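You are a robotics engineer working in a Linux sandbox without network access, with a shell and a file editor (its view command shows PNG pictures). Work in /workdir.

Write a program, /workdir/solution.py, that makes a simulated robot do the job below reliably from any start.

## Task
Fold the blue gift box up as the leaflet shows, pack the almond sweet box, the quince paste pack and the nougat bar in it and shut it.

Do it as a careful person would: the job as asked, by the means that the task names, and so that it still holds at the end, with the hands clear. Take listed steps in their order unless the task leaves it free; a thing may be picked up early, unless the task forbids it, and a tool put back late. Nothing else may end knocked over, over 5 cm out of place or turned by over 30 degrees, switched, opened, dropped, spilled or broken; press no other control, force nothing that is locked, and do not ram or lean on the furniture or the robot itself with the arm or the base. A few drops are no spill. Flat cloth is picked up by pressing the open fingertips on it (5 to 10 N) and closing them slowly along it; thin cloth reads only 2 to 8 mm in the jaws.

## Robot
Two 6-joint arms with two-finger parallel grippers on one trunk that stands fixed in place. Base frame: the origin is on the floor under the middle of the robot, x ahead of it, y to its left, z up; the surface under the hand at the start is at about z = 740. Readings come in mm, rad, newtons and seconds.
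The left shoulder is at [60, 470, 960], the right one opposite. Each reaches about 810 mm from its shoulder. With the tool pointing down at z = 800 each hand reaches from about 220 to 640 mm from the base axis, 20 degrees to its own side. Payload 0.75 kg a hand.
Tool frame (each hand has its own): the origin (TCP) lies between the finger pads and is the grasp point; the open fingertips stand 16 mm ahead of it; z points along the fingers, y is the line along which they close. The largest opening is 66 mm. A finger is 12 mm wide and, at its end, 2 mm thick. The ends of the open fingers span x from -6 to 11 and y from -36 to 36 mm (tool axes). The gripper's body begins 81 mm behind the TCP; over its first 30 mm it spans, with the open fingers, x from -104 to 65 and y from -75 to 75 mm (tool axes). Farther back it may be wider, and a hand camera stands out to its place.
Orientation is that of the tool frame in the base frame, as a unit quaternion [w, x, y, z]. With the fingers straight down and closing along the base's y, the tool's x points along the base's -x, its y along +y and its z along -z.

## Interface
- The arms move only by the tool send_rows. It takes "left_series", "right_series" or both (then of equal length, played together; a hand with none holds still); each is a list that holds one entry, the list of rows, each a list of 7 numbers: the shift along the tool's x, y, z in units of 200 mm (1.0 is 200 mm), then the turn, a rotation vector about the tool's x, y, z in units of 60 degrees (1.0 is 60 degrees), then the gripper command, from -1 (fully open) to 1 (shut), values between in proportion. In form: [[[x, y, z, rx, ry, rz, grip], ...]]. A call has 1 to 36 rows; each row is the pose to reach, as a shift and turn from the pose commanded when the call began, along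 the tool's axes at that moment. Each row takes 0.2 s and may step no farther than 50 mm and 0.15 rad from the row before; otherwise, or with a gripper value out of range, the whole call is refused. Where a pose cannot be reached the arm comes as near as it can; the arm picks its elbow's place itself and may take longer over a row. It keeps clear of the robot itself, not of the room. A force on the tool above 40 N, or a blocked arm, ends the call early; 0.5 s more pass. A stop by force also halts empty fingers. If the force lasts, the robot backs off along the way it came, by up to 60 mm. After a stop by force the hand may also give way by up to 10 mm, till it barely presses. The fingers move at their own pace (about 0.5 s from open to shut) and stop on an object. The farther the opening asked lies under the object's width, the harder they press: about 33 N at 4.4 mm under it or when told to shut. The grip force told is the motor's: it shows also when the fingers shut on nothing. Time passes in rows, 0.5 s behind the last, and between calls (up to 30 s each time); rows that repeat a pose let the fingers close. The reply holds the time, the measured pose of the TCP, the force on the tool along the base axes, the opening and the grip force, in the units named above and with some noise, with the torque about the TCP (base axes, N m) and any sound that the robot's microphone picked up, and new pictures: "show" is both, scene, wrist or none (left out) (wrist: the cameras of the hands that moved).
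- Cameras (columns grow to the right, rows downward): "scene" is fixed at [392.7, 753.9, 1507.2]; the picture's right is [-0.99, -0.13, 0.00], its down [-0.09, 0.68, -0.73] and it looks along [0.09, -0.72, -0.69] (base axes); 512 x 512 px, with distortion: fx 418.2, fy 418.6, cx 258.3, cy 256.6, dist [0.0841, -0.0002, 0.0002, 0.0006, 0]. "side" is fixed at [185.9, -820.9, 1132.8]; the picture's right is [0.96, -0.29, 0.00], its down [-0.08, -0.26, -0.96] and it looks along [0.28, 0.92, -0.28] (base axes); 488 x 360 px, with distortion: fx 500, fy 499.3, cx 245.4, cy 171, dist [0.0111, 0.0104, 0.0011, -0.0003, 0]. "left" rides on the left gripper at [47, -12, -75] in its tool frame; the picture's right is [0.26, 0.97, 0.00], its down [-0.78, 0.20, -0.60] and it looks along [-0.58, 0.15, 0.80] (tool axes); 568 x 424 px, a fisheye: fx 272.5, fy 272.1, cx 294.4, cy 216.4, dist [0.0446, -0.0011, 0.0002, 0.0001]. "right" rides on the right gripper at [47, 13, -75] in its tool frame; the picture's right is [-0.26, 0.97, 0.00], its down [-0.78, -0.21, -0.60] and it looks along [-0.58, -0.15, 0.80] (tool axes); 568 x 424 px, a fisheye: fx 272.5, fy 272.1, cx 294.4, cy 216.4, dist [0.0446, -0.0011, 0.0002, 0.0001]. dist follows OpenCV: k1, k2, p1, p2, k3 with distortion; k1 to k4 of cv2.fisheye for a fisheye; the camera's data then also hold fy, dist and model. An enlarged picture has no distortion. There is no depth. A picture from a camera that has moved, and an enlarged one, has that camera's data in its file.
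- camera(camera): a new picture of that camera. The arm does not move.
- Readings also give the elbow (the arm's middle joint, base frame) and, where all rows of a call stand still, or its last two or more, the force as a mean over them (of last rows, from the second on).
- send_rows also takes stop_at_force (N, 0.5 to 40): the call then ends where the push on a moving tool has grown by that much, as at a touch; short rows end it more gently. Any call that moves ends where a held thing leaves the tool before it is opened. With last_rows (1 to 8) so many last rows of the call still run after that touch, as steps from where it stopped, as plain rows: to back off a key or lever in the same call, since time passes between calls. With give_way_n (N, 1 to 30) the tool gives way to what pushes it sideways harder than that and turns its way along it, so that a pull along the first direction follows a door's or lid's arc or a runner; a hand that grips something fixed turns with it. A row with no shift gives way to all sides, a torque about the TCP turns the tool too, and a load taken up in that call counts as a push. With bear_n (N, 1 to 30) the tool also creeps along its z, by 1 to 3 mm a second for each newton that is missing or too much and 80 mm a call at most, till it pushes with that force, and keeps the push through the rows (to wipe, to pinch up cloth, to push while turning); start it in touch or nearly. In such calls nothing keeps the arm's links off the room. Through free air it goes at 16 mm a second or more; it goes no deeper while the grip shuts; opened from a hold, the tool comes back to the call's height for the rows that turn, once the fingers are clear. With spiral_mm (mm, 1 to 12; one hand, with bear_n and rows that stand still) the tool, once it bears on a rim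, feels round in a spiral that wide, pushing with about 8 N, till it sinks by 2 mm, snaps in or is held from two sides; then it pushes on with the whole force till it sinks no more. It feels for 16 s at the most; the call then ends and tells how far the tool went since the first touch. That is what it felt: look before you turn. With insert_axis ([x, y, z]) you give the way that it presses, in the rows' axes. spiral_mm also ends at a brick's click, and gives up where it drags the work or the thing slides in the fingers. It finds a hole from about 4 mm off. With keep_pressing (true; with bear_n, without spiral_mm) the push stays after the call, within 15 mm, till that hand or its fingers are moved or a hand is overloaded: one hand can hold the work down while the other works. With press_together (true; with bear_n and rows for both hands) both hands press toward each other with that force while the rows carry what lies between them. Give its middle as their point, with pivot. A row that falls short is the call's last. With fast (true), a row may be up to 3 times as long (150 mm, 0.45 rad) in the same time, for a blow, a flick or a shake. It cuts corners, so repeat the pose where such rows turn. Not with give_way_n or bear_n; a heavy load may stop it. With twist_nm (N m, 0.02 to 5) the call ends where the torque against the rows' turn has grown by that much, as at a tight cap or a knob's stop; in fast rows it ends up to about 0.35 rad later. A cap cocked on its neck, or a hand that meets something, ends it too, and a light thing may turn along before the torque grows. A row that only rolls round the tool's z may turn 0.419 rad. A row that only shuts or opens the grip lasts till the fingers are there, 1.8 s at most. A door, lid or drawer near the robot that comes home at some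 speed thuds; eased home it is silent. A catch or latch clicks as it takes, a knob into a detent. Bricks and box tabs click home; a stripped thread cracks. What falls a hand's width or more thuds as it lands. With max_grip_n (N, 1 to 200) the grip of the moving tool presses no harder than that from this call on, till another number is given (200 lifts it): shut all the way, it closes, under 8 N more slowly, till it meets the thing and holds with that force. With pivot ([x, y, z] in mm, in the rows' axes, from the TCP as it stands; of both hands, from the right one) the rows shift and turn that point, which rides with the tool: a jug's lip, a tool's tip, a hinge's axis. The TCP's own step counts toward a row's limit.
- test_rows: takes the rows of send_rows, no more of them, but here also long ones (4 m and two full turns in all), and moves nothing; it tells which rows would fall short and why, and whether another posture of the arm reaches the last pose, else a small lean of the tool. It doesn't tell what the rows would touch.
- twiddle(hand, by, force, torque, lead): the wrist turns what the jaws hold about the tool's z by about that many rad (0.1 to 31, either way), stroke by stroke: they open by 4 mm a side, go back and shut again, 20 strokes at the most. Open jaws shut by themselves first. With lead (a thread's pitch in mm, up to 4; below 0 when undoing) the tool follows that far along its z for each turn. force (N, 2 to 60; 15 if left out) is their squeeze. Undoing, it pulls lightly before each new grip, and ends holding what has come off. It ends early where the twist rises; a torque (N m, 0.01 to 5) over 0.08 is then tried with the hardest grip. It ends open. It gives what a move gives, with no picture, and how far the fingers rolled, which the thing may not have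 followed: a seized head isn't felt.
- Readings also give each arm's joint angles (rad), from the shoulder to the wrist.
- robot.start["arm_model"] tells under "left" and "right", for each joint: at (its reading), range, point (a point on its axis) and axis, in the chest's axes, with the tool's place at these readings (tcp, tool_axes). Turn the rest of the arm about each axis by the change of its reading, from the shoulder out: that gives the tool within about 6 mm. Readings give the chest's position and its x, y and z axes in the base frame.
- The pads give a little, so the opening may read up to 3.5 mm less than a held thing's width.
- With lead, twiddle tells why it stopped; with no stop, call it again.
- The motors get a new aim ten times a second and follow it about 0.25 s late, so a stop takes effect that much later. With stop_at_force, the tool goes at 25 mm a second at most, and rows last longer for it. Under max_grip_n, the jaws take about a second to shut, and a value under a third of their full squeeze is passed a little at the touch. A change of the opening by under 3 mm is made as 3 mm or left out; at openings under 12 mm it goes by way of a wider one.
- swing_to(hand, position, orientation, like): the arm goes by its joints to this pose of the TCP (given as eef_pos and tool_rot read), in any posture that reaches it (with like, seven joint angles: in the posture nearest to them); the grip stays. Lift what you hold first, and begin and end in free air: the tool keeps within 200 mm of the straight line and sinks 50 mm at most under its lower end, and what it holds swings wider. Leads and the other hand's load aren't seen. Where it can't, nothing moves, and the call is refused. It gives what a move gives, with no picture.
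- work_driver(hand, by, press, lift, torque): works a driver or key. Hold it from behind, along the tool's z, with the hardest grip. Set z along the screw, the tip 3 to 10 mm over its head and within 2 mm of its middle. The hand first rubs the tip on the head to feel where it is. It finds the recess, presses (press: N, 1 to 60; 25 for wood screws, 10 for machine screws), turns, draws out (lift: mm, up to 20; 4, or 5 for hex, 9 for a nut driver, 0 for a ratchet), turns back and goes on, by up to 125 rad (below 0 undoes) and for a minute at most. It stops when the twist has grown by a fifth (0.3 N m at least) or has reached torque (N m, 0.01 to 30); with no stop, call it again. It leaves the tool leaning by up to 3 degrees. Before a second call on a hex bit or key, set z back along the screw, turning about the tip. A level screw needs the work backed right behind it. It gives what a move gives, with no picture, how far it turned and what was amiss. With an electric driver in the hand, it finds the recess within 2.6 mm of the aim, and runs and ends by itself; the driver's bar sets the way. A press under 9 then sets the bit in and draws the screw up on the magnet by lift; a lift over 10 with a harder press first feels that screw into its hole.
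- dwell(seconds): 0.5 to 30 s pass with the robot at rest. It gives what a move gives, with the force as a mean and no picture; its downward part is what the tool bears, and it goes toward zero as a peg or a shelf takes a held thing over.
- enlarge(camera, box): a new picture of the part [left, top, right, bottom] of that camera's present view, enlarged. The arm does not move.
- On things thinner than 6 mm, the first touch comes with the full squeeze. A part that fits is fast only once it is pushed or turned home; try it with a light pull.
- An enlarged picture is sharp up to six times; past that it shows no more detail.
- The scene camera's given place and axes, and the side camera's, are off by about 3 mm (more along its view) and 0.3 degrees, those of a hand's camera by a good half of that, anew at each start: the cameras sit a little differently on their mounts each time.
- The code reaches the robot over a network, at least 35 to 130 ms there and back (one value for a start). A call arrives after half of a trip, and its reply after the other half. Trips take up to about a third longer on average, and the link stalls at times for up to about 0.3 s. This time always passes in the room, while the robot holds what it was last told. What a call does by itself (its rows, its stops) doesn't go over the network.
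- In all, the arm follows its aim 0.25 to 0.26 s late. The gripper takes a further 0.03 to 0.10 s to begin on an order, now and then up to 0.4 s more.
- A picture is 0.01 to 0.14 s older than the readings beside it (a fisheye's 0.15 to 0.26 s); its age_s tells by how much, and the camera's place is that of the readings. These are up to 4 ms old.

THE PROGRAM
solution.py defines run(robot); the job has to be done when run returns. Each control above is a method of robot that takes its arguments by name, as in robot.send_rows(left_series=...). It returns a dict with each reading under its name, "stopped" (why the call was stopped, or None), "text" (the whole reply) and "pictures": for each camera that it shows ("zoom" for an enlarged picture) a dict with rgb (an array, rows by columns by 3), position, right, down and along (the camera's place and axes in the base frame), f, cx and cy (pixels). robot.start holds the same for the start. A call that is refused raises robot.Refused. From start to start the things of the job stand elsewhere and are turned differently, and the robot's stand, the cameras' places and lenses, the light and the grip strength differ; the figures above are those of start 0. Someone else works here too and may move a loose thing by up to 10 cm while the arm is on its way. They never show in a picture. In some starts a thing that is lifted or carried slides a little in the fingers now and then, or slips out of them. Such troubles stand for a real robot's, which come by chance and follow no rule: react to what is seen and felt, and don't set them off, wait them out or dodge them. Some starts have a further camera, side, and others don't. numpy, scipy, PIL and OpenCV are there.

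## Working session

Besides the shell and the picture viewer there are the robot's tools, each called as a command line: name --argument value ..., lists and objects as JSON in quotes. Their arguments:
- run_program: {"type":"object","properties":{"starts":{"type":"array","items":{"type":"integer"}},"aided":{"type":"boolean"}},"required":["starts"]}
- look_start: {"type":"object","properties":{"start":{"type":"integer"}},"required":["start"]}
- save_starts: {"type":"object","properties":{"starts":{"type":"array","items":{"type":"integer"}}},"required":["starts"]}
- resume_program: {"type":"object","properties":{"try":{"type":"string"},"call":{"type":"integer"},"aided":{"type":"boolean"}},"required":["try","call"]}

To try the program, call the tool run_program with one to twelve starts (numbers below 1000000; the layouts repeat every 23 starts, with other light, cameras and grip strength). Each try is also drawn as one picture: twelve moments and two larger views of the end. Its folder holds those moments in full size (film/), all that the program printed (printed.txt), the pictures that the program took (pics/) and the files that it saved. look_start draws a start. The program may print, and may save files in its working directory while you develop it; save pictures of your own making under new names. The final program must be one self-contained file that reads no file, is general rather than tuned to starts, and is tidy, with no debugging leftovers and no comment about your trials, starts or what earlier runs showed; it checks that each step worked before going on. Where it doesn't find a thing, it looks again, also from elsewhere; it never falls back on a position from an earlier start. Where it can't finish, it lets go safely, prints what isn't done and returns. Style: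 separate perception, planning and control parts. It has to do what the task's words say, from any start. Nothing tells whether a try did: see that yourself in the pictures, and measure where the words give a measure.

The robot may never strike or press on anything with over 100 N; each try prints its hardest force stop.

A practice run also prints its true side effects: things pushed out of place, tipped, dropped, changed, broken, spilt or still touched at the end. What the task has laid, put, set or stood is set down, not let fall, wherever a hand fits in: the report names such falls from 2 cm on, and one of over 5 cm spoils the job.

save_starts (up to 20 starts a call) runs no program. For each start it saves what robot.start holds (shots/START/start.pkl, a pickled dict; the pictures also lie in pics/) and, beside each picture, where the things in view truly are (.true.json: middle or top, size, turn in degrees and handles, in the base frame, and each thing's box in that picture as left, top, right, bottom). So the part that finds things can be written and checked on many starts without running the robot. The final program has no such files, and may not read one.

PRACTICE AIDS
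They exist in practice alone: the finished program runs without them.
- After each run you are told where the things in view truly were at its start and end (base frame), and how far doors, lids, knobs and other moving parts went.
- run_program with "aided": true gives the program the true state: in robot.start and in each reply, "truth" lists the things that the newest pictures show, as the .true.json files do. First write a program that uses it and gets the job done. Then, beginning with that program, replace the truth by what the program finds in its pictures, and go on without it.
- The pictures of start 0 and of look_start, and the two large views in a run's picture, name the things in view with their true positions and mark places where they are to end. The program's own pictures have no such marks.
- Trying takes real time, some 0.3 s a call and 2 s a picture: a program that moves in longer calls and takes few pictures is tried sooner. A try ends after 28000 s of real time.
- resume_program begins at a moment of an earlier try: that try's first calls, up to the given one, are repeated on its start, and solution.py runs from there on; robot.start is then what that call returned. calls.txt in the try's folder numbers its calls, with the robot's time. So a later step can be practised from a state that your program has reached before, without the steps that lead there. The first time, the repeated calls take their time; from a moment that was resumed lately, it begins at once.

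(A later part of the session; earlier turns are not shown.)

```bash
cd /workdir && cat src/arm.py src/work.py
```

```text
# ---------------------------------------------------------------- control
JOINTS = [0, 1, 3, 4, 5, 6]
FULL_GAP = 66.0
TIP = 16.0
TIP_MIDDLE = 2.6
# How far friction keeps each joint from its aim (rad) when it moves up or down.
LAG_UP = np.array([-4.2, -6.7, -9.6, -2.5, 0.0, -5.5]) * 1e-3
LAG_DOWN = np.array([5.3, 17.0, 7.6, 3.5, 4.0, 6.0]) * 1e-3
STIFFNESS = np.array([80, 180, 180, 60, 80, 30]) * 1e3  # of the joints, N mm / rad


class Mishap(Exception):
    """A move that went wrong. The step may be tried again."""


class Trouble(Exception):
    """A step that cannot be completed."""


class Link:
    """The robot's controls, its latest readings, and the number of clicks that it has heard."""

    def __init__(self, robot):
        self.robot, self.readings, self.clicks = robot, dict(robot.start), 0

    def call(self, control, **arguments):
        try:
            reply = getattr(self.robot, control)(**arguments)
        except self.robot.Refused as refusal:
            raise Mishap(f"{control} was refused: {refusal}") from None
        self.readings.update(reply)
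        self.clicks += sum(line.count("click") for line in reply["text"].splitlines() if line.startswith("heard"))
        return reply

    def wait(self, seconds):
        self.call("dwell", seconds=seconds)


class Chain:
    """The kinematics of one arm."""

    def __init__(self, model, chest):
        self.at = np.array(model["at"])[JOINTS]
        self.range = np.array(model["range"])[JOINTS]
        self.points = np.array(model["point"])[JOINTS] + chest
        self.axes = np.array([unit(model["axis"][j]) for j in JOINTS])
        u, _, v = np.linalg.svd(np.array(model["tool_axes"]).T)
        self.home = frame(u @ v, np.array(model["tcp"]) + chest)

    def links(self, q):
        """The tool's pose, and each joint's point and axis."""
        rot, pos, points, axes = np.eye(3), np.zeros(3), [], []
        for p, a, d in zip(self.points, self.axes, q - self.at):
            points.append(rot @ p + pos)
            axes.append(rot @ a)
            rot = rot @ rot_of(a * d)
            pos = points[-1] - rot @ p
        return frame(rot, pos) @ self.home, np.array(points), np.array(axes)

    def pose(self, q):
        return self.links(q)[0]

    def solve(self, pose, q):
        """The joint angles near q that give the pose, or come nearest to it."""
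        q = np.array(q, float)
        for _ in range(40):
            now, points, axes = self.links(q)
            error = np.r_[pose[:3, 3] - now[:3, 3], 200 * vec_of(pose[:3, :3] @ now[:3, :3].T)]
            if np.abs(error).max() < 0.01:
                break
            jac = np.vstack([np.cross(axes, now[:3, 3] - points).T, 200 * axes.T])
            step = np.linalg.solve(jac.T @ jac + 4 * np.eye(6), jac.T @ error)
            q += step * min(1, 0.4 / np.abs(step).max())
            q[2] = max(q[2], 0.15)
        return q

    def posture(self, pose):
        """The joint angles for a pose, with the elbow up and the wrist not flipped."""
        q = self.solve(pose, self.at)
        if q[4] < 0:
            q = self.solve(pose, q * [1, 1, 1, 1, -1, 1] + [0, 0, 0, np.pi, 0, np.pi])
        return np.radians(wrap(np.degrees(q)))

    def reaches(self, pose, q):
        return (np.linalg.norm(self.pose(q)[:3, 3] - pose[:3, 3]) < 1
                and (q > self.range[:, 0] + 0.04).all() and (q < self.range[:, 1] - 0.04).all())


def spaced(start, goals, step, angle=0.11, least=1):
    """Poses from start through the goals, at most step (mm) and angle (rad) apart."""
    out = []
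    for goal in goals:
        length = np.linalg.norm(goal[:3, 3] - start[:3, 3])
        rotation = np.linalg.norm(vec_of(start[:3, :3].T @ goal[:3, :3]))
        n = max(1, least, int(np.ceil(max(length / step, rotation / angle))))
        out += [blend(start, goal, (i + 1) / n) for i in range(n)]
        start = goal
    return out


class Arm:
    """Moves one hand in true coordinates, allowing for joint offsets and friction."""

    def __init__(self, link, name):
        self.link, self.readings, self.name, self.side = link, link.readings, name, SIDE[name]
        self.chain = Chain(self.readings["arm_model"][name], np.array(self.readings["chest position"]))
        self.offset = np.zeros(6)
        self.mount = np.eye(4)
        self.camera = inv(self.read) @ Picture(self.readings["pictures"][name]).pose
        self.asked_gap = FULL_GAP
        self.other = None
        self.forget_aim()

    def forget_aim(self):
        self.sent, self.goal, self.push, self.lag = self.read, self.pose, np.zeros(3), np.zeros(6)

    def recalibrate(self, offset, mount):
        self.goal = self.chain.pose(self.chain.solve(self.goal, self.q + self.offset) - self.offset + offset)
        self.offset, self.mount = offset, mount

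    @property
    def read(self):
        w, x, y, z = self.readings[self.name + "_tool_rot"]
        return frame(Rotation.from_quat([x, y, z, w]).as_matrix(), self.readings[self.name + "_eef_pos"])

    @property
    def q(self):
        return self.chain.solve(self.read, np.array(self.readings[self.name + "_joint angles"])[JOINTS])

    @property
    def pose(self):
        return self.chain.pose(self.q + self.offset)

    @property
    def height(self):
        """Of the fingers' ends over the table."""
        return apply(self.goal, TIP * EZ)[2] - TABLE_Z

    @property
    def gap(self):
        return self.readings[self.name + "_finger_gap"]

    @property
    def force(self):
        return np.array(self.readings[self.name + "_wrist_force"])

    def series(self, poses, gaps):
        """This hand's argument of send_rows."""
        steps = [inv(self.sent) @ pose for pose in poses]
        return {self.name + "_series": [[[*(d[:3, 3] / 200).tolist(), *(vec_of(d[:3, :3]) / (np.pi / 3)).tolist(),
                                          float(1 - 2 * gap / FULL_GAP)] for d, gap in zip(steps, gaps)]]}

    def send(self, poses, gaps, **options):
        stopped = self.link.call("send_rows", **self.series(poses, gaps), **options)["stopped"]
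        self.sent = self.read if stopped else poses[-1]
        if stopped:
            push, self.push = self.push, np.zeros(3)
            self.other.press_again()
            self.push = push
        return stopped

    def lead(self, poses, pushes):
        """What to command so that the hand comes to the given poses and pushes so hard there."""
        q, lag, out = self.q, self.lag, []
        for pose, push in zip(poses, pushes):
            new = self.chain.solve(pose, q + self.offset) - self.offset
            _, points, axes = self.chain.links(new)
            down = LAG_DOWN.copy()
            down[1] += 7.5e-5 * (np.linalg.norm((points[4] - points[1])[:2]) - 430)
            bend = np.cross(axes, apply(pose, TIP * EZ) - points) @ push / STIFFNESS
            lag = lag + np.clip(np.abs(new - q) / 0.004, 0, 1) * (np.where(new > q, LAG_UP, down) - lag)
            q = new
            out.append(self.chain.pose(q + bend - lag))
        return out, lag

    def move(self, goals, step=35, gap=None, push=None, free=True, stay=0, carrying=False, **options):
        """Goes along straight lines through the goals. A stop on the way is a Mishap.

        gap is the opening of the jaws and push the force of the fingertips, each one in all or
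        one for each goal; free says that the hand ends in free air, so that its readings tell
        what was last commanded.
        """
        goals = [goals] if isinstance(goals, np.ndarray) else list(goals)
        widths = np.broadcast_to(self.asked_gap if gap is None else gap, len(goals))
        forces = np.broadcast_to(0.0 if push is None else push, (len(goals), 3))
        poses, gaps, pushes = [], [], []
        for goal, width, force in zip(goals, widths, forces):
            start, before = (poses[-1], pushes[-1]) if poses else (self.goal, self.push)
            part = spaced(start, [goal], step, least=int(np.linalg.norm(force - before) / 3))
            poses += part
            gaps += [width] * len(part)
            pushes += list(np.linspace(before, force, len(part) + 1)[1:])
        for series in (poses, gaps, pushes):
            series += series[-1:] * stay
        slips = 0
        while poses:
            count = min(len(poses), 30)
            while True:
                led, lag = self.lead(poses[:count], pushes)
                parts = [spaced(a, [b], 48, 0.145) for a, b in zip([self.sent] + led, led)]
                if sum(map(len, parts)) <= 36:
                    break
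                count -= 3
            self.asked_gap = gaps[count - 1]
            stopped = self.send(sum(parts, []), [g for g, part in zip(gaps, parts) for _ in part], **options)
            if stopped:
                # Card that yields between the jaws is reported as a thing that has left them.
                slips += 1
                if carrying or slips > 8 or "left the tool" not in stopped:
                    self.forget_aim()
                    raise Mishap(stopped)
                row = int(re.search(r"row (\d+)", stopped).group(1))
                count = int(np.searchsorted(np.cumsum([len(part) for part in parts]), row))
            else:
                self.goal, self.push, self.lag = poses[count - 1], pushes[count - 1], lag
                if free and push is None:
                    self.sent = blend(self.sent, self.chain.pose(self.q - lag), 0.7)
            poses, gaps, pushes = poses[count:], gaps[count:], pushes[count:]

    def press_again(self):
        """A stop takes back the commands of both hands: this one takes up its push again."""
        self.sent = self.read
        if self.push.any():
            push, self.push = self.push, np.zeros(3)
            self.move(self.goal, push=push)

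    def bear(self, pose, force):
        """Sets the fingertips down at pose, and presses till force is read. Returns the push that this takes."""
        push = force / 3.5
        self.move([pose] * 2, push=[-2 * EZ, -push * EZ], step=3)
        push += np.clip(0.8 * (force - self.force[2]), -2, force / 2)
        self.move(pose, push=-push * EZ)
        return push

    def settle(self, within=1.5):
        for _ in range(2):
            if np.linalg.norm(self.pose[:3, 3] - self.goal[:3, 3]) > within:
                self.move(self.goal, stay=1)

    def route(self, goal):
        """Poses on the way to a goal in free air: the fingers on a straight line, the joints evenly."""
        first, last = self.q + self.offset, self.chain.posture(goal)
        if not self.chain.reaches(goal, last):
            raise Trouble(f"the {self.name} arm does not reach where it has to go")
        start, way = self.goal, []
        n = 2 + int(max(np.abs(last - first).max() / 0.1, np.linalg.norm(goal[:3, 3] - start[:3, 3]) / 33))
        for s in np.linspace(0, 1, n):
            pose = self.chain.pose((1 - s) * first + s * last)
            pose[:3, 3] = (1 - s) * start[:3, 3] + s * goal[:3, 3]
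            way.append(pose)
        return way

    def jaws(self, gap, rows=3, **options):
        self.asked_gap = gap
        self.send([self.sent] * rows, [gap] * rows, **options)

    def bodies(self):
        """The corners of convex bodies that cover the hand and the end of the forearm."""
        pose, points, _ = self.chain.links(self.q + self.offset)
        forearm = [cuboid(p - 45, p + 45) for p in (points[4], points[4] + 180 * unit(points[2] - points[4]))]
        parts = [finger_corners(self.gap + 4, side) for side in (1, -1)] + [
            cuboid((-30, -80, -100), (62, 80, -68)), cuboid((-130, -28, -140), (30, 28, -85)),
            cuboid((-42, -42, -240), (42, 42, -90))]
        return [apply(pose, part) for part in parts] + [np.vstack(forearm)]

    def look(self):
        """A picture from the hand's camera, with the camera's true pose."""
        self.link.wait(0.5)
        picture = Picture(self.link.call("camera", camera=self.name)["pictures"][self.name])
        picture.hand, picture.q, picture.given = self.name, self.q, picture.pose
        picture.tool, picture.gap = self.pose, self.gap
        picture.pose = self.camera_pose(picture.q, picture.given, self.offset, self.mount)
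        return picture

    def camera_pose(self, q, given, offset, mount):
        return self.chain.pose(q + offset) @ inv(self.chain.pose(q)) @ given @ mount


def move_together(ways, pushes):
    """Moves the arms in step. Both map each arm to a list; the poses lie close together."""
    link, count = next(iter(ways)).link, len(next(iter(ways.values())))
    for part in (slice(first, first + 30) for first in range(0, count, 30)):
        series = {}
        for arm, way in ways.items():
            led, arm.lag = arm.lead(way[part], pushes[arm][part])
            series.update(arm.series(led, [arm.asked_gap] * len(led)))
            arm.sent, arm.goal, arm.push = led[-1], way[part][-1], pushes[arm][part][-1]
        stopped = link.call("send_rows", **series)["stopped"]
        if stopped:
            for arm in ways:
                arm.forget_aim()
            raise Mishap(stopped)


# ---------------------------------------------------------------- control: moves that all steps share
HOLD_FORCE = 26.0


class Hands:
    """Both arms, and what is known of the box."""

    def __init__(self, robot):
        self.link = Link(robot)
        self.left, self.right = Arm(self.link, "left"), Arm(self.link, "right")
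        self.left.other, self.right.other = self.right, self.left
        self.box = on_table(350, 150, 0)
        self.angles = dict.fromkeys(PANELS, 0.0)  # of the creases, as expected after the last move
        self.seen = dict(self.angles)  # and as at the last look
        self.locked = set()  # panels that can no longer move
        self.contents = {}  # the places of the packed items in the box frame
        self.pictures = []  # of the last look
        self.holder = None  # the arm that holds the box
        self.false_alarm = False

    def view(self, arm, hidden=()):
        packed = [apply(self.box @ place, item_corners(name, 3)) for name, place in self.contents.items()]
        return BoxView(arm.look(), [*arm.other.bodies(), *packed, *hidden])

    def look(self):
        """Measures where the box is and how far its panels are folded."""
        if self.holder is self.left:
            self.let_go()
        before = {name: angle for name, angle in self.seen.items() if abs(angle - self.angles[name]) > 10}
        free = [name for name in PANELS if name in before or abs(self.angles[name]) > 5 and name not in self.locked]
        views, agreement = [], 0
        for goal in box_views(self.left.chain, self.right.goal, self.box, self.angles):
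            self.fly(self.left, goal, gap=FULL_GAP)
            views.append(self.view(self.left))
            if len(views) > 1:
                box, angles, agreement = track_box(views, self.box, self.angles, free, before)
                if agreement > 0.9:
                    break
        if agreement < 0.7:
            raise Trouble("the box cannot be made out")
        self.false_alarm &= apart(box, self.box) < 8
        self.box, self.angles, self.seen = box, angles, dict(angles)
        self.pictures = [view.picture for view in views]

    def glance(self, arm, hidden=()):
        """Makes sure, just before a touch, that a box which no hand holds is still where it was."""
        if self.holder is None and not self.false_alarm:
            agreement, area = self.view(arm, hidden).agreement(self.box, self.angles)
            if area > 3000 and agreement < 0.8:
                self.false_alarm = True
                raise Mishap("the box seems to have been moved")
        self.false_alarm = False

    def fly(self, arm, goal, then=(), **options):
        """Takes a hand to a pose in free air, over the box and the board."""
        obstacles = np.vstack([box_points(self.box, self.angles), box_points(self.box, self.seen), BOARD_SIDE])
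        arm.move([*arched(arm.route(goal), obstacles), goal, *then], **options)

    def approach(self, arm, before, pose, gap):
        """Takes a hand to a pose at the box, by way of one before it."""
        self.fly(arm, before, gap=gap)
        self.glance(arm)
        arm.move(pose)

    def park(self, arm):
        if np.linalg.norm((arm.goal - parked(arm.name))[:3, 3]) > 20:
            self.fly(arm, parked(arm.name), gap=FULL_GAP)

    def take(self, arm, hold, gap=30, from_above=False):
        """Grips a panel; hold is the hand's pose in the box frame."""
        pose = self.box @ hold
        self.approach(arm, raised(pose, 50) if from_above else drawn_back(pose, 45), pose, gap)
        arm.settle()
        arm.jaws(0, rows=4)
        if not 1 < arm.gap < 13:
            raise Mishap("the jaws have not shut on the card")

    def release(self, arm, by):
        arm.jaws(30)
        arm.move(drawn_back(arm.goal, by))

    def lift_off(self, arm, by=90):
        arm.move([arm.goal, raised(arm.goal, 12), drawn_back(raised(arm.goal, 12), by)])

    def hold_down(self, arm, spot):
        """Presses the floor to the table with shut fingers, so that the box cannot slide."""
        if self.holder is not arm:
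            self.make_room(arm)
            pose = self.box @ spot
            self.approach(arm, drawn_back(pose, 110), raised(pose, 6), 0)
            arm.bear(pose, HOLD_FORCE)
            self.holder = arm

    def hold_front(self, arm, v=-22, force=8):
        """Grips the front wall and presses it down."""
        if self.holder is not arm:
            self.make_room(arm)
            self.take(arm, front_grip(arm.name, v), from_above=True)
            arm.move(arm.goal, push=-force * EZ)
            self.holder = arm

    def make_room(self, arm):
        self.let_go()
        self.park(arm.other)

    def let_go(self):
        """The hand that holds the box leaves it."""
        arm, self.holder = self.holder, None
        if arm is None:
            return
        if arm.height < 15:
            self.lift_off(arm)
        else:
            arm.move(arm.goal)
            arm.jaws(30)
            arm.move([raised(arm.goal, 40), frame(pos=60 * EZ - 10 * self.box[:3, 0]) @ arm.goal])
        if arm is self.right:
            self.park(arm)

    def withdraw(self):
        """After a mishap: a hand that was at work opens and backs away."""
        for arm in (self.left, self.right):
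            if arm is not self.holder:
                arm.forget_aim()
                arm.jaws(np.clip(arm.gap + 12, 30, FULL_GAP), max_grip_n=200)
                for back, up in ((25, 5), (40, 25)) if arm.height < 200 else ():
                    try:
                        arm.move(raised(drawn_back(arm.goal, back), up), step=12)
                    except Mishap:
                        arm.jaws(FULL_GAP)
        if self.holder is not self.right:
            self.park(self.right)

    def drag(self, places):
        """Slides the flat blank under the fingertips of both hands."""
        way, ways, pushes = [self.box] + spaced(self.box, places, 12, 0.08), {}, {}
        spots = drag_spots((self.left.chain, self.right.chain), way)
        for arm, spot in zip((self.left, self.right), spots):
            track = np.array([apply(place, spot) for place in way])
            start, *ways[arm] = (dragging(arm.chain, point) for point in track)
            self.approach(arm, raised(start, 60), raised(start, 6), 0)
            push = arm.bear(start, 17)
            pushes[arm] = [5.5 * step / max(np.linalg.norm(step), 2) - push * EZ for step in np.diff(track, axis=0)]
            self.holder = self.left
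        self.holder = None
        try:
            move_together(ways, pushes)
        finally:
            self.box = place_from(spots, [apply(arm.pose, TIP * EZ) for arm in ways])
        move_together({arm: [raised(arm.goal, up) for up in (0, 0, 5, 12, 30)] for arm in ways},
                      {arm: [share * arm.push[2] * EZ for share in (1, 0.3, 0, 0, 0)] for arm in ways})
        self.park(self.right)

    def slide(self, arm, hold, places):
        """Grips a wall from above, and leads the box over the table."""
        self.take(arm, hold, gap=34, from_above=True)
        try:
            arm.move([place @ hold for place in spaced(self.box, places, 25, 0.1)], stay=1, carrying=True)
        finally:
            self.box = levelled(arm.pose @ inv(hold))
        self.holder = arm
        self.let_go()

    def bring(self, station):
        """Brings the box to a station, unless it is near there, by whatever can be held of it so far."""
        flat = self.angles["front"] < 45
        for tolerance in (12, 10, 12, 16, 20):
            places = way_to(station, self.box)
            if apart(self.box, places[-1]) < tolerance * (1.6 if flat else 1):
                return
            if "left outer" in self.locked:
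                self.make_room(self.right)
                self.slide(self.right, front_grip("right", 25), places)
            else:
                self.make_room(self.left)
                if "right outer" in self.locked:
                    self.slide(self.left, side_grip(), places)
                elif flat:
                    self.drag(places)
                else:
                    self.slide(self.left, gripping("front", self.angles, (-97, 35), (1, 0)), places)
            self.look()
        raise Trouble("the box cannot be brought to where the hands reach it")
```

```bash
cd /workdir && cat src/dev.py src/item.py && cat src/track.py
```

```text
# ================================================================ DEV
import pickle, base64, time, traceback
np.set_printoptions(precision=1, suppress=True, linewidth=200)
def note(*a): print(*[round(float(x),1) if isinstance(x,(float,np.floating)) else x for x in a])
class Proxy:
    def __init__(s, r, n=0): s.r=r; s.n=n; s.start=r.start; s.Refused=r.Refused; s.last=r.start; s.trace=False; s.job=None
    def __getattr__(s, k):
        f=getattr(s.r,k)
        def g(**kw):
            s.n+=1; out=f(**kw)
            if 'truth' in out: s.last=out
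            for l in out['text'].split('\n'):
                if any(w in l.lower() for w in('sound','click','heard','thud','short','buckl')): print('   !',s.n,l[:90])
            if out.get('stopped') and 'left the tool' not in out['stopped']: print('   stop',s.n,out['stopped'][11:75])
            return out
        return g
def short(n): return ''.join(w[0] for w in n.split()).upper() if ' ' in n else n
TN={'front wall':'front','back wall':'back','wall top':'rim','outer wall':'outer','inner wall':'inner','lid wing':'wing','tuck flap':'tuck'}
def truth_angles(j):
    o={}
    for t in j.robot.last.get('truth',[]):
        if 'now' in t:
            n=t['name'].replace('blue gift box ','')
            for a,b in TN.items(): n=n.replace(a,b)
            o[n]=t['now']
    return o
def truth_box(j):
    T={t['name']:t for t in j.robot.last.get('truth',[])}; t=T.get('blue gift box')
    if t is None: return None,0
    ax=[(np.degrees(np.arctan2(T[k]['axis'][1],T[k]['axis'][0]))+d) for k,d in(('blue gift box front wall',-90),('blue gift box back wall',90),('blue gift box left outer wall',0)) if k in T]
    y=t['yaw']+90; y=y+np.mean([wrap(a-y) for a in ax]) if ax else y
    return on_table(t['centre'][0],t['centre'][1],y),t['tilt']
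def sync(j):
    B,_=truth_box(j); j.box=j.G@B; j.angles.update({k:v for k,v in truth_angles(j).items() if k in PANELS})
TITEMS={}
def true_item(j,name):
    name=name.split()[0]
    for t in j.robot.last.get('truth',[]):
        if t['name'].startswith(name): TITEMS[name]=t
    t=TITEMS.get(name) or {'almond':dict(centre=[588,-241,761],size=[80,45,18],yaw=-126),'quince':dict(centre=[520,-186,761],size=[70,40,18],yaw=-135),'nougat':dict(centre=[457,-137,762],size=[95,30,20],yaw=-125)}[name]
    return j.G@frame(pos=[0,0,t['centre'][2]-t['size'][2]/2-740])@on_table(*t['centre'][:2],t['yaw']),t['size']
def items(j):
    B=truth_box(j)[0]
    if B is not None: print('   items',[(t['name'][0],*apply(inv(B),t['centre']).round().tolist(),round(wrap(2*(t['yaw']-yaw_of(B)))/2),t['tilt']) for t in j.robot.last.get('truth',[]) if t['name'][:6] in('almond','quince','nougat')])
SEEN={}
def say(j,arm,tag='',across=0):
    B,tilt=truth_box(j); A=truth_angles(j); d=inv(j.box)@getattr(j,'G',np.eye(4))@B if B is not None else np.eye(4)
    print(f'#{j.robot.n}',tag,arm.name[0],apply(inv(j.box)@arm.pose,[0,across*arm.side*arm.gap/2,TIP]),'F',(j.box[:3,:3].T@arm.force).round(0).astype(int),'g%.0f'%arm.gap,
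          'dB',np.r_[d[:2,3],yaw_of(d)].round(0).astype(int),'t%.0f'%tilt if tilt else '',' '.join(f'{short(k)}={v:.0f}' for k,v in sorted(A.items()) if abs(v-SEEN.get(k,0))>1.5))
    SEEN.update({k:v for k,v in A.items() if abs(v-SEEN.get(k,0))>1.5})
def save(j,name):
    st={k:v for k,v in j.__dict__.items() if k not in('link','left','right','holder','pictures')}; st['holder']=j.holder and j.holder.name
    arms={a.name:{k:v for k,v in a.__dict__.items() if k not in('link','readings','chain','other')} for a in(j.left,j.right)}
    R=j.link.robot; start={k:R.start[k] for k in('arm_model','chest position')}; start['pictures']={h:{**R.start['pictures'][h],'rgb':np.zeros((424,568,0))} for h in HANDS}
    st['clicks']=j.link.clicks
    pickle.dump((R.n,st,arms,start,{k:v for k,v in j.link.readings.items() if k not in('pictures','truth','text')}),open(f'state_{name}.pkl','wb'))
def shot(j,cam='side',c=(0,0,50),r=170):
    d=j.cams.get(cam) or j.cams['scene']; cam=cam if cam in j.cams else 'scene'; p=Picture(d); x,y=p.project(apply(j.box,c)); k=p.focal[0]*r/np.linalg.norm(apply(j.box,c)-p.pose[:3,3]); w,h=p.size
    j.robot.enlarge(camera=cam,box=[int(max(0,x-k)),int(max(0,y-k*h/w)),int(min(w,x+k)),int(min(h,y+k*h/w))])
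_move=Arm.move; TRACE=set()
def move(self,goals,*a,**k):
    r=_move(self,goals,*a,**k)
    if not TRACE: return
    import inspect
    f=inspect.stack(0)[1]
    if f.function in TRACE: say(JOB,self,f'{f.function}:{f.lineno-f.frame.f_code.co_firstlineno}')
    return r
Arm.move=move
def trace(*n): TRACE.clear(); TRACE.update(n)
def packed_pic(p): return {**p.__dict__,'rgb':cv2.imencode('.png',p.rgb)[1].tobytes()}
def true_items(j): return {t['name']:(j.G@frame(pos=[0,0,t['centre'][2]-t['size'][2]/2-740])@on_table(*t['centre'][:2],t['yaw']),t['tilt']) for t in j.robot.last.get('truth',[]) if t['name'] in ITEMS}
def record(j,kind,pics,**more):
    B,tilt=truth_box(j); pickle.dump(dict(pics=[packed_pic(p) for p in pics],box=None if B is None else j.G@B,known=truth_angles(j),items=true_items(j),**more),open(f'{kind}_{j.robot.n:04d}.pkl','wb'))
Hands.robot=property(lambda s:s.link.robot); Hands.readings=property(lambda s:s.link.readings); Hands.G=np.eye(4)
_track=track_box; LAST={}
def track_box(views,box,angles,free,before):
    out=_track(views,box,angles,free,before); LAST.update(views=views,args=(box,dict(angles),free,before),out=(out[0],dict(out[1]),out[2])); return out
_view=Hands.view
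def view(j,arm,hidden=()):
    v=_view(j,arm,hidden); v.hidden=[*arm.other.bodies(),*[apply(j.box@p,item_corners(n,3)) for n,p in j.contents.items()],*hidden]; LAST['view']=v; TRUE.update(truth_angles(j)); return v
Hands.view=view; TRUE={}; FALLBACK=True
_look=Hands.look
def look(j):
    t=time.process_time(); TRUE.clear(); LAST.pop('out',None)
    try: _look(j)
    except Trouble:
        if not(FALLBACK and TRUE): raise
    B,tilt=truth_box(j); b,a,s=LAST['out']; free=LAST['args'][2]; txt=''
    if B is not None:
        if not hasattr(j,'gauged'): j.G=b@inv(B); j.gauged=True; txt='G %s'%np.r_[(b-B)[:2,3],yaw_of(j.G)]
        e=inv(j.G@B)@b; txt+=' e(%.0f %.0f %.0f)'%(*e[:2,3],yaw_of(e)); A={k:v for k,v in TRUE.items() if k in PANELS}
        def err(k):
            if k.endswith('inner'): r=k[:-5]+'rim'; return a[k]+a[r]-A[k]-A.get(r,a[r])
            return 0 if k.endswith('rim') or k in j.locked else a[k]-A[k]
        txt+=' t%.0f'%tilt if tilt else ''
        txt+=' '+' '.join(f'{short(k)}={v:.0f}'+(f'({err(k):+.0f})' if abs(err(k))>4 else '') for k,v in sorted(A.items()) if abs(v-SEEN.get(k,0))>4 or abs(err(k))>7); SEEN.update({k:v for k,v in A.items() if abs(v-SEEN.get(k,0))>4})
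        if FALLBACK and(apart(j.G@B,b)>7 or max(abs(err(k)) for k in A)>18 or s<.7):
            txt+=' SYNC'; j.box=j.G@B; j.angles.update(A); j.seen=dict(j.angles)
    else: txt=' '.join(f'{short(k)}={a[k]:.0f}' for k in LAST['args'][3])
    record(j,'look',[v.picture for v in LAST['views']],hidden=[v.hidden for v in LAST['views']],args=LAST['args'],out=LAST['out'],true=dict(TRUE)); save(j,'%04d'%j.robot.n)
    print(f'#{j.robot.n} {b[0,3]:.0f},{b[1,3]:.0f},{yaw_of(b):.0f} {s:.2f}'+('x%d'%len(LAST['views']) if len(LAST['views'])>2 else ''),txt)
Hands.look=look
_glance=Hands.glance
def glance(j,arm,hidden=()):
    LAST.pop('view',None)
    try: _glance(j,arm,hidden)
    finally:
        if 'view' in LAST:
            v=LAST['view']; s,area=v.agreement(j.box,j.angles); record(j,'glance',[v.picture],hidden=[v.hidden],args=(j.box,dict(j.angles)))
            if s<.88: print('   glance %.2f %d'%(s,area))
Hands.glance=glance
def begin(robot):
    if STATE is None:
        j=Job(Proxy(robot)); j.cams={k:{**v,'rgb':np.zeros(v['rgb'].shape[:2]+(0,))} for k,v in robot.start['pictures'].items() if k in('scene','side')}; j.stage=0; return j
    n,st,arms,start,rd=pickle.loads(base64.b64decode(STATE)); p=Proxy(robot,n); p.start={**rd,**robot.start,**start}
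    j=Job(p); j.link.clicks=st.pop('clicks'); j.__dict__.update(st); j.holder=j.holder and getattr(j,j.holder)
    for h in arms: getattr(j,h).__dict__.update(arms[h])
    SEEN.update(j.angles)
    return j
def stages(j,upto=99):
    for i,(what,stage) in enumerate(j.stages()):
        if j.stage<=i<upto: j.stage=i; stage(); j.stage=i+1; print('==',i,'t=%.0f'%j.readings['time_s'])
def run(robot):
    global JOB
    j=JOB=begin(robot)
    try: experiment(j)
    except Trouble as e: print('TROUBLE',e)
    except Exception: print(traceback.format_exc()[-900:])


# ---------------------------------------------------------------- perception: the sweets
Item = namedtuple("Item", "size")
ITEMS = {"almond sweet box": Item((80, 45, 18)),
         "quince paste pack": Item((70, 40, 18)),
         "nougat bar": Item((95, 30, 20))}


def item_corners(name, margin=0):
    """In the item's frame, which has its origin under the item's middle and x along it."""
    length, width, height = ITEMS[name].size
    return cuboid(np.array([-length / 2, -width / 2, 0]) - margin, np.array([length / 2, width / 2, height]) + margin)


# ---------------------------------------------------------------- perception: the box at any stage
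def panel_rings():
    """For each panel: points round its outline, the outward normals of the sides between them,
    and which of those sides are cut (and so show the brown core of the card)."""
    rings = []
    for name, (parent, point, axis, outline) in PANELS.items():
        ring = np.vstack([np.linspace(a, b, int(np.linalg.norm(b - a) / 18) + 2)[:-1]
                          for a, b in zip(outline, np.roll(outline, -1, axis=0))])
        sides = np.roll(ring, -1, axis=0) - ring
        middles = ring + sides / 2
        normals = sides[:, ::-1] * [1, -1]
        normals *= np.sign(np.sum(normals * (middles - ring.mean(0))))
        cut = np.ones(len(ring), bool)
        for other, (above, at, along, _) in PANELS.items():
            if above == name or (other == name and parent):
                cut &= np.abs((middles - at[:2]) @ np.cross(EZ, along)[:2]) > 0.6
        rings.append((np.vstack([np.c_[ring, np.full(len(ring), z)] for z in (0, CARD)]), normals, cut))
    return rings


RINGS = panel_rings()
SLOTS = np.array([[(su * u, sv * v, CARD) for u, v in ((17.7, 79.7), (41.7, 79.7), (41.7, 84.3), (17.7, 84.3))]
                  for su in (1, -1) for sv in (1, -1)])


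def back_to_front(places, corners, pixels):
    """The order in which to paint the panels, given in the camera's frame."""
    normals = np.array([m[:3, 2] for m in places])
    offsets = np.array([m[:3, 2] @ apply(m, CARD / 2 * EZ) for m in places])
    heights = [(points @ normals.T - offsets) * -np.sign(offsets) for points in corners]
    behind, before = np.array([h.max(0) < 3.5 for h in heights]), np.array([h.min(0) > -3.5 for h in heights])
    low, high = np.array([p.min(0) for p in pixels]), np.array([p.max(0) for p in pixels])
    hides = ~behind & ~before.T & ((low[:, None] < high) & (high[:, None] > low)).all(2)
    left, order = list(range(len(places))), []
    while left:
        order.append(left.pop(int(np.argmin(hides[np.ix_(left, left)].sum(1)))))
    return order


def blue_share(rgb):
    """From 0 to 1: how surely each pixel shows the box's blue, in any light."""
    return np.clip((blueness(rgb) / (20.0 + rgb[..., 2] + rgb[..., 0]) + 0.02) / 0.18, 0, 1).astype(np.float32)


class BoxView:
    """A picture from a hand, to be compared with drawings of the box. hidden are convex bodies in the way."""

    def __init__(self, picture, hidden=()):
        self.picture, self.blue = picture, blue_share(picture.rgb)
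        covered = finger_mask(picture)
        for corners in hidden:
            if apply(inv(picture.pose), corners)[:, 2].min() > 10:
                fill_hull(covered, picture, corners)
        grid = np.stack(np.meshgrid(*map(np.arange, picture.size)), -1)
        self.clear = ((covered < 0.5) & picture.holds(grid)).astype(np.float32)

    def draw(self, box, angles, zoom):
        """1 where the box would show its blue."""
        base = inv(self.picture.pose) @ box
        places = [base @ m for m in fold(angles).values()]
        corners = [apply(m, ring) for m, (ring, _, _) in zip(places, RINGS)] + [apply(base, SLOTS.reshape(-1, 3))]
        pixels = (16 * ((self.picture.pixels(np.vstack(corners)) + 0.5) * zoom - 0.5)).round().astype(np.int32)
        pixels = np.split(pixels, np.cumsum([len(c) for c in corners[:-1]]))
        image = np.zeros((self.picture.size[::-1] * zoom).astype(int), np.uint8)
        for k in back_to_front(places, corners[:-1], pixels[:-1]):
            (ring, normals, cut), eye = RINGS[k], inv(places[k])[:3, 3]
            under, over = pixels[k].reshape(2, -1, 2)
            after = np.arange(1, len(cut) + 1) % len(cut)
            sides = np.stack([under, under[after], over[after], over], 1)
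            facing = ((eye[:2] - ring[:len(cut), :2]) * normals).sum(1) > 0
            for chosen, value in ((facing & ~cut, 255), (facing & cut, 0)):
                if chosen.any():
                    cv2.fillPoly(image, sides[chosen], value, shift=4)
            if abs(eye[2] - CARD / 2) > CARD:
                cv2.fillPoly(image, [over if eye[2] > 0 else under], 255, shift=4)
            if k == 0:
                cv2.fillPoly(image, pixels[-1].reshape(-1, 4, 2), 0, shift=4)
        return image

    def misfit(self, box, angles, shrink):
        """Drawing less picture, at 1 / shrink of the picture's size."""
        zoom = 2 if shrink < 3 else 1
        drawn = cv2.resize(self.draw(box, angles, zoom), tuple(self.picture.size), interpolation=cv2.INTER_AREA)
        error = (drawn.astype(np.float32) / 255 - self.blue) * self.clear
        return cv2.GaussianBlur(cv2.resize(error, None, fx=1 / shrink, fy=1 / shrink, interpolation=cv2.INTER_AREA),
                                (5, 5), 0.8).ravel() * shrink

    def agreement(self, box, angles):
        """The share of blue, drawn or seen near the drawing, that is both; and the drawn area in pixels."""
        drawn = self.draw(box, angles, 1) / np.float32(255)
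        near = cv2.dilate(drawn, np.ones((25, 25), np.uint8)) * self.clear
        return ((np.minimum(drawn, self.blue) * near).sum() / (1 + (np.maximum(drawn, self.blue) * near).sum()),
                (drawn * self.clear).sum())


def disagreement(views, box, angles, shrink=2):
    return sum(np.square(view.misfit(box, angles, shrink)).sum() for view in views)


def refine_box(views, box, angles, free, shrinks=(8, 8, 4, 4, 4, 2, 2, 2)):
    """Fits the box's place and the angles of the free creases."""
    def state(x):
        return box @ frame(rot_of(np.radians(x[2] / 2) * EZ), [x[0], x[1], 0]), {
            **angles, **{name: angles.get(name, 0) + 1.5 * d for name, d in zip(free, x[3:])}}

    def misfit(x, shrink):
        return np.concatenate([view.misfit(*state(x), shrink) for view in views])

    def slope(x, r, axis, shrink):
        """Of the misfit along one axis, from a step that moves no edge farther than it is blurred."""
        for step in (0.4 + shrink / 4) * np.array([1, 0.4, 0.16]):
            change = misfit(x + step * axis, shrink) - r
            if np.abs(change).max() < 0.4 * shrink:
                break
        return change / step

    x = np.zeros(3 + len(free))
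    prior = np.r_[0.01, 0.01, 0.01, np.full(len(free), 0.25)]
    for shrink in shrinks:
        r = misfit(x, shrink)
        jac = np.stack([slope(x, r, axis, shrink) for axis in np.eye(len(x))], 1)
        moving = jac.any(1)
        jac = jac[moving]
        change = -np.linalg.solve(jac.T @ jac + np.diag(prior + 0.3), jac.T @ r[moving] + prior * x)
        x = min((x + s * change for s in (0, 0.5, 1.2, 2.5)),
                key=lambda y: np.square(misfit(y, shrink)).sum() + prior @ y ** 2)
    return state(x)


def search_box(views, box, angles):
    """The likeliest place of a box that has been pushed aside."""
    points = box_points(np.eye(4), angles)[::2]
    shifts = np.mgrid[-140:141:10, -140:141:10, 0:1].reshape(3, -1).T
    maps = [cv2.blur((2 * view.blue - 1.3) * view.clear, (9, 9)) for view in views]
    options = []
    for yaw in range(-60, 61, 6):
        turned = box @ turn(EZ, yaw)
        score = 0
        for view, image in zip(views, maps):
            px = view.picture.project(apply(turned, points) + shifts[:, None])
            score = score + (view.picture.sample(image, px) * view.picture.holds(px)).sum(1)
        options += [frame(pos=shifts[k]) @ turned for k in np.argsort(score)[-3:]]
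    return min(options, key=lambda place: disagreement(views, place, angles, 8))


def track_box(views, box, angles, free, before):
    """The box's place and angles, and how well they explain the views (0 to 1).

    before gives other angles for some creases: those that they still have if the last step failed.
    """
    doubts = [{name: angle} for name, angle in before.items()] + [before] * (len(before) > 1)

    def agreement(state):
        shares, areas = np.array([view.agreement(*state) for view in views]).T
        return shares @ areas / (1 + areas.sum())

    def resolved(place, found, margin):
        """Tries the doubtful creases at all angles; leaving the expected ones has to pay by margin."""
        for doubt in doubts[::-1]:
            span = max(10, *(abs(doubt[name] - angles[name]) for name in doubt))
            options = [{**found, **{name: angles[name] + s * (doubt[name] - angles[name]) for name in doubt}}
                       for s in np.arange(-21, span + 10, 3) / span]
            found = min([found] + options, key=lambda option: disagreement(views, place, option)
                        + margin * min(1, max(abs(option[name] - angles[name]) for name in doubt) / 30))
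        return found

    def fitted(place):
        place, _ = refine_box(views, place, angles, [], (8, 8, 4, 4))
        return refine_box(views, place, resolved(place, angles, 60), free)

    options = [fitted(box)]
    if agreement(options[0]) < 0.96:
        options.append(fitted(search_box(views, box, angles)))
    place, found = min(options, key=lambda state: disagreement(views, *state))
    best = refine_box(views, place, resolved(place, found, 12), free, (4, 4, 2, 2))
    return *best, agreement(best)
```

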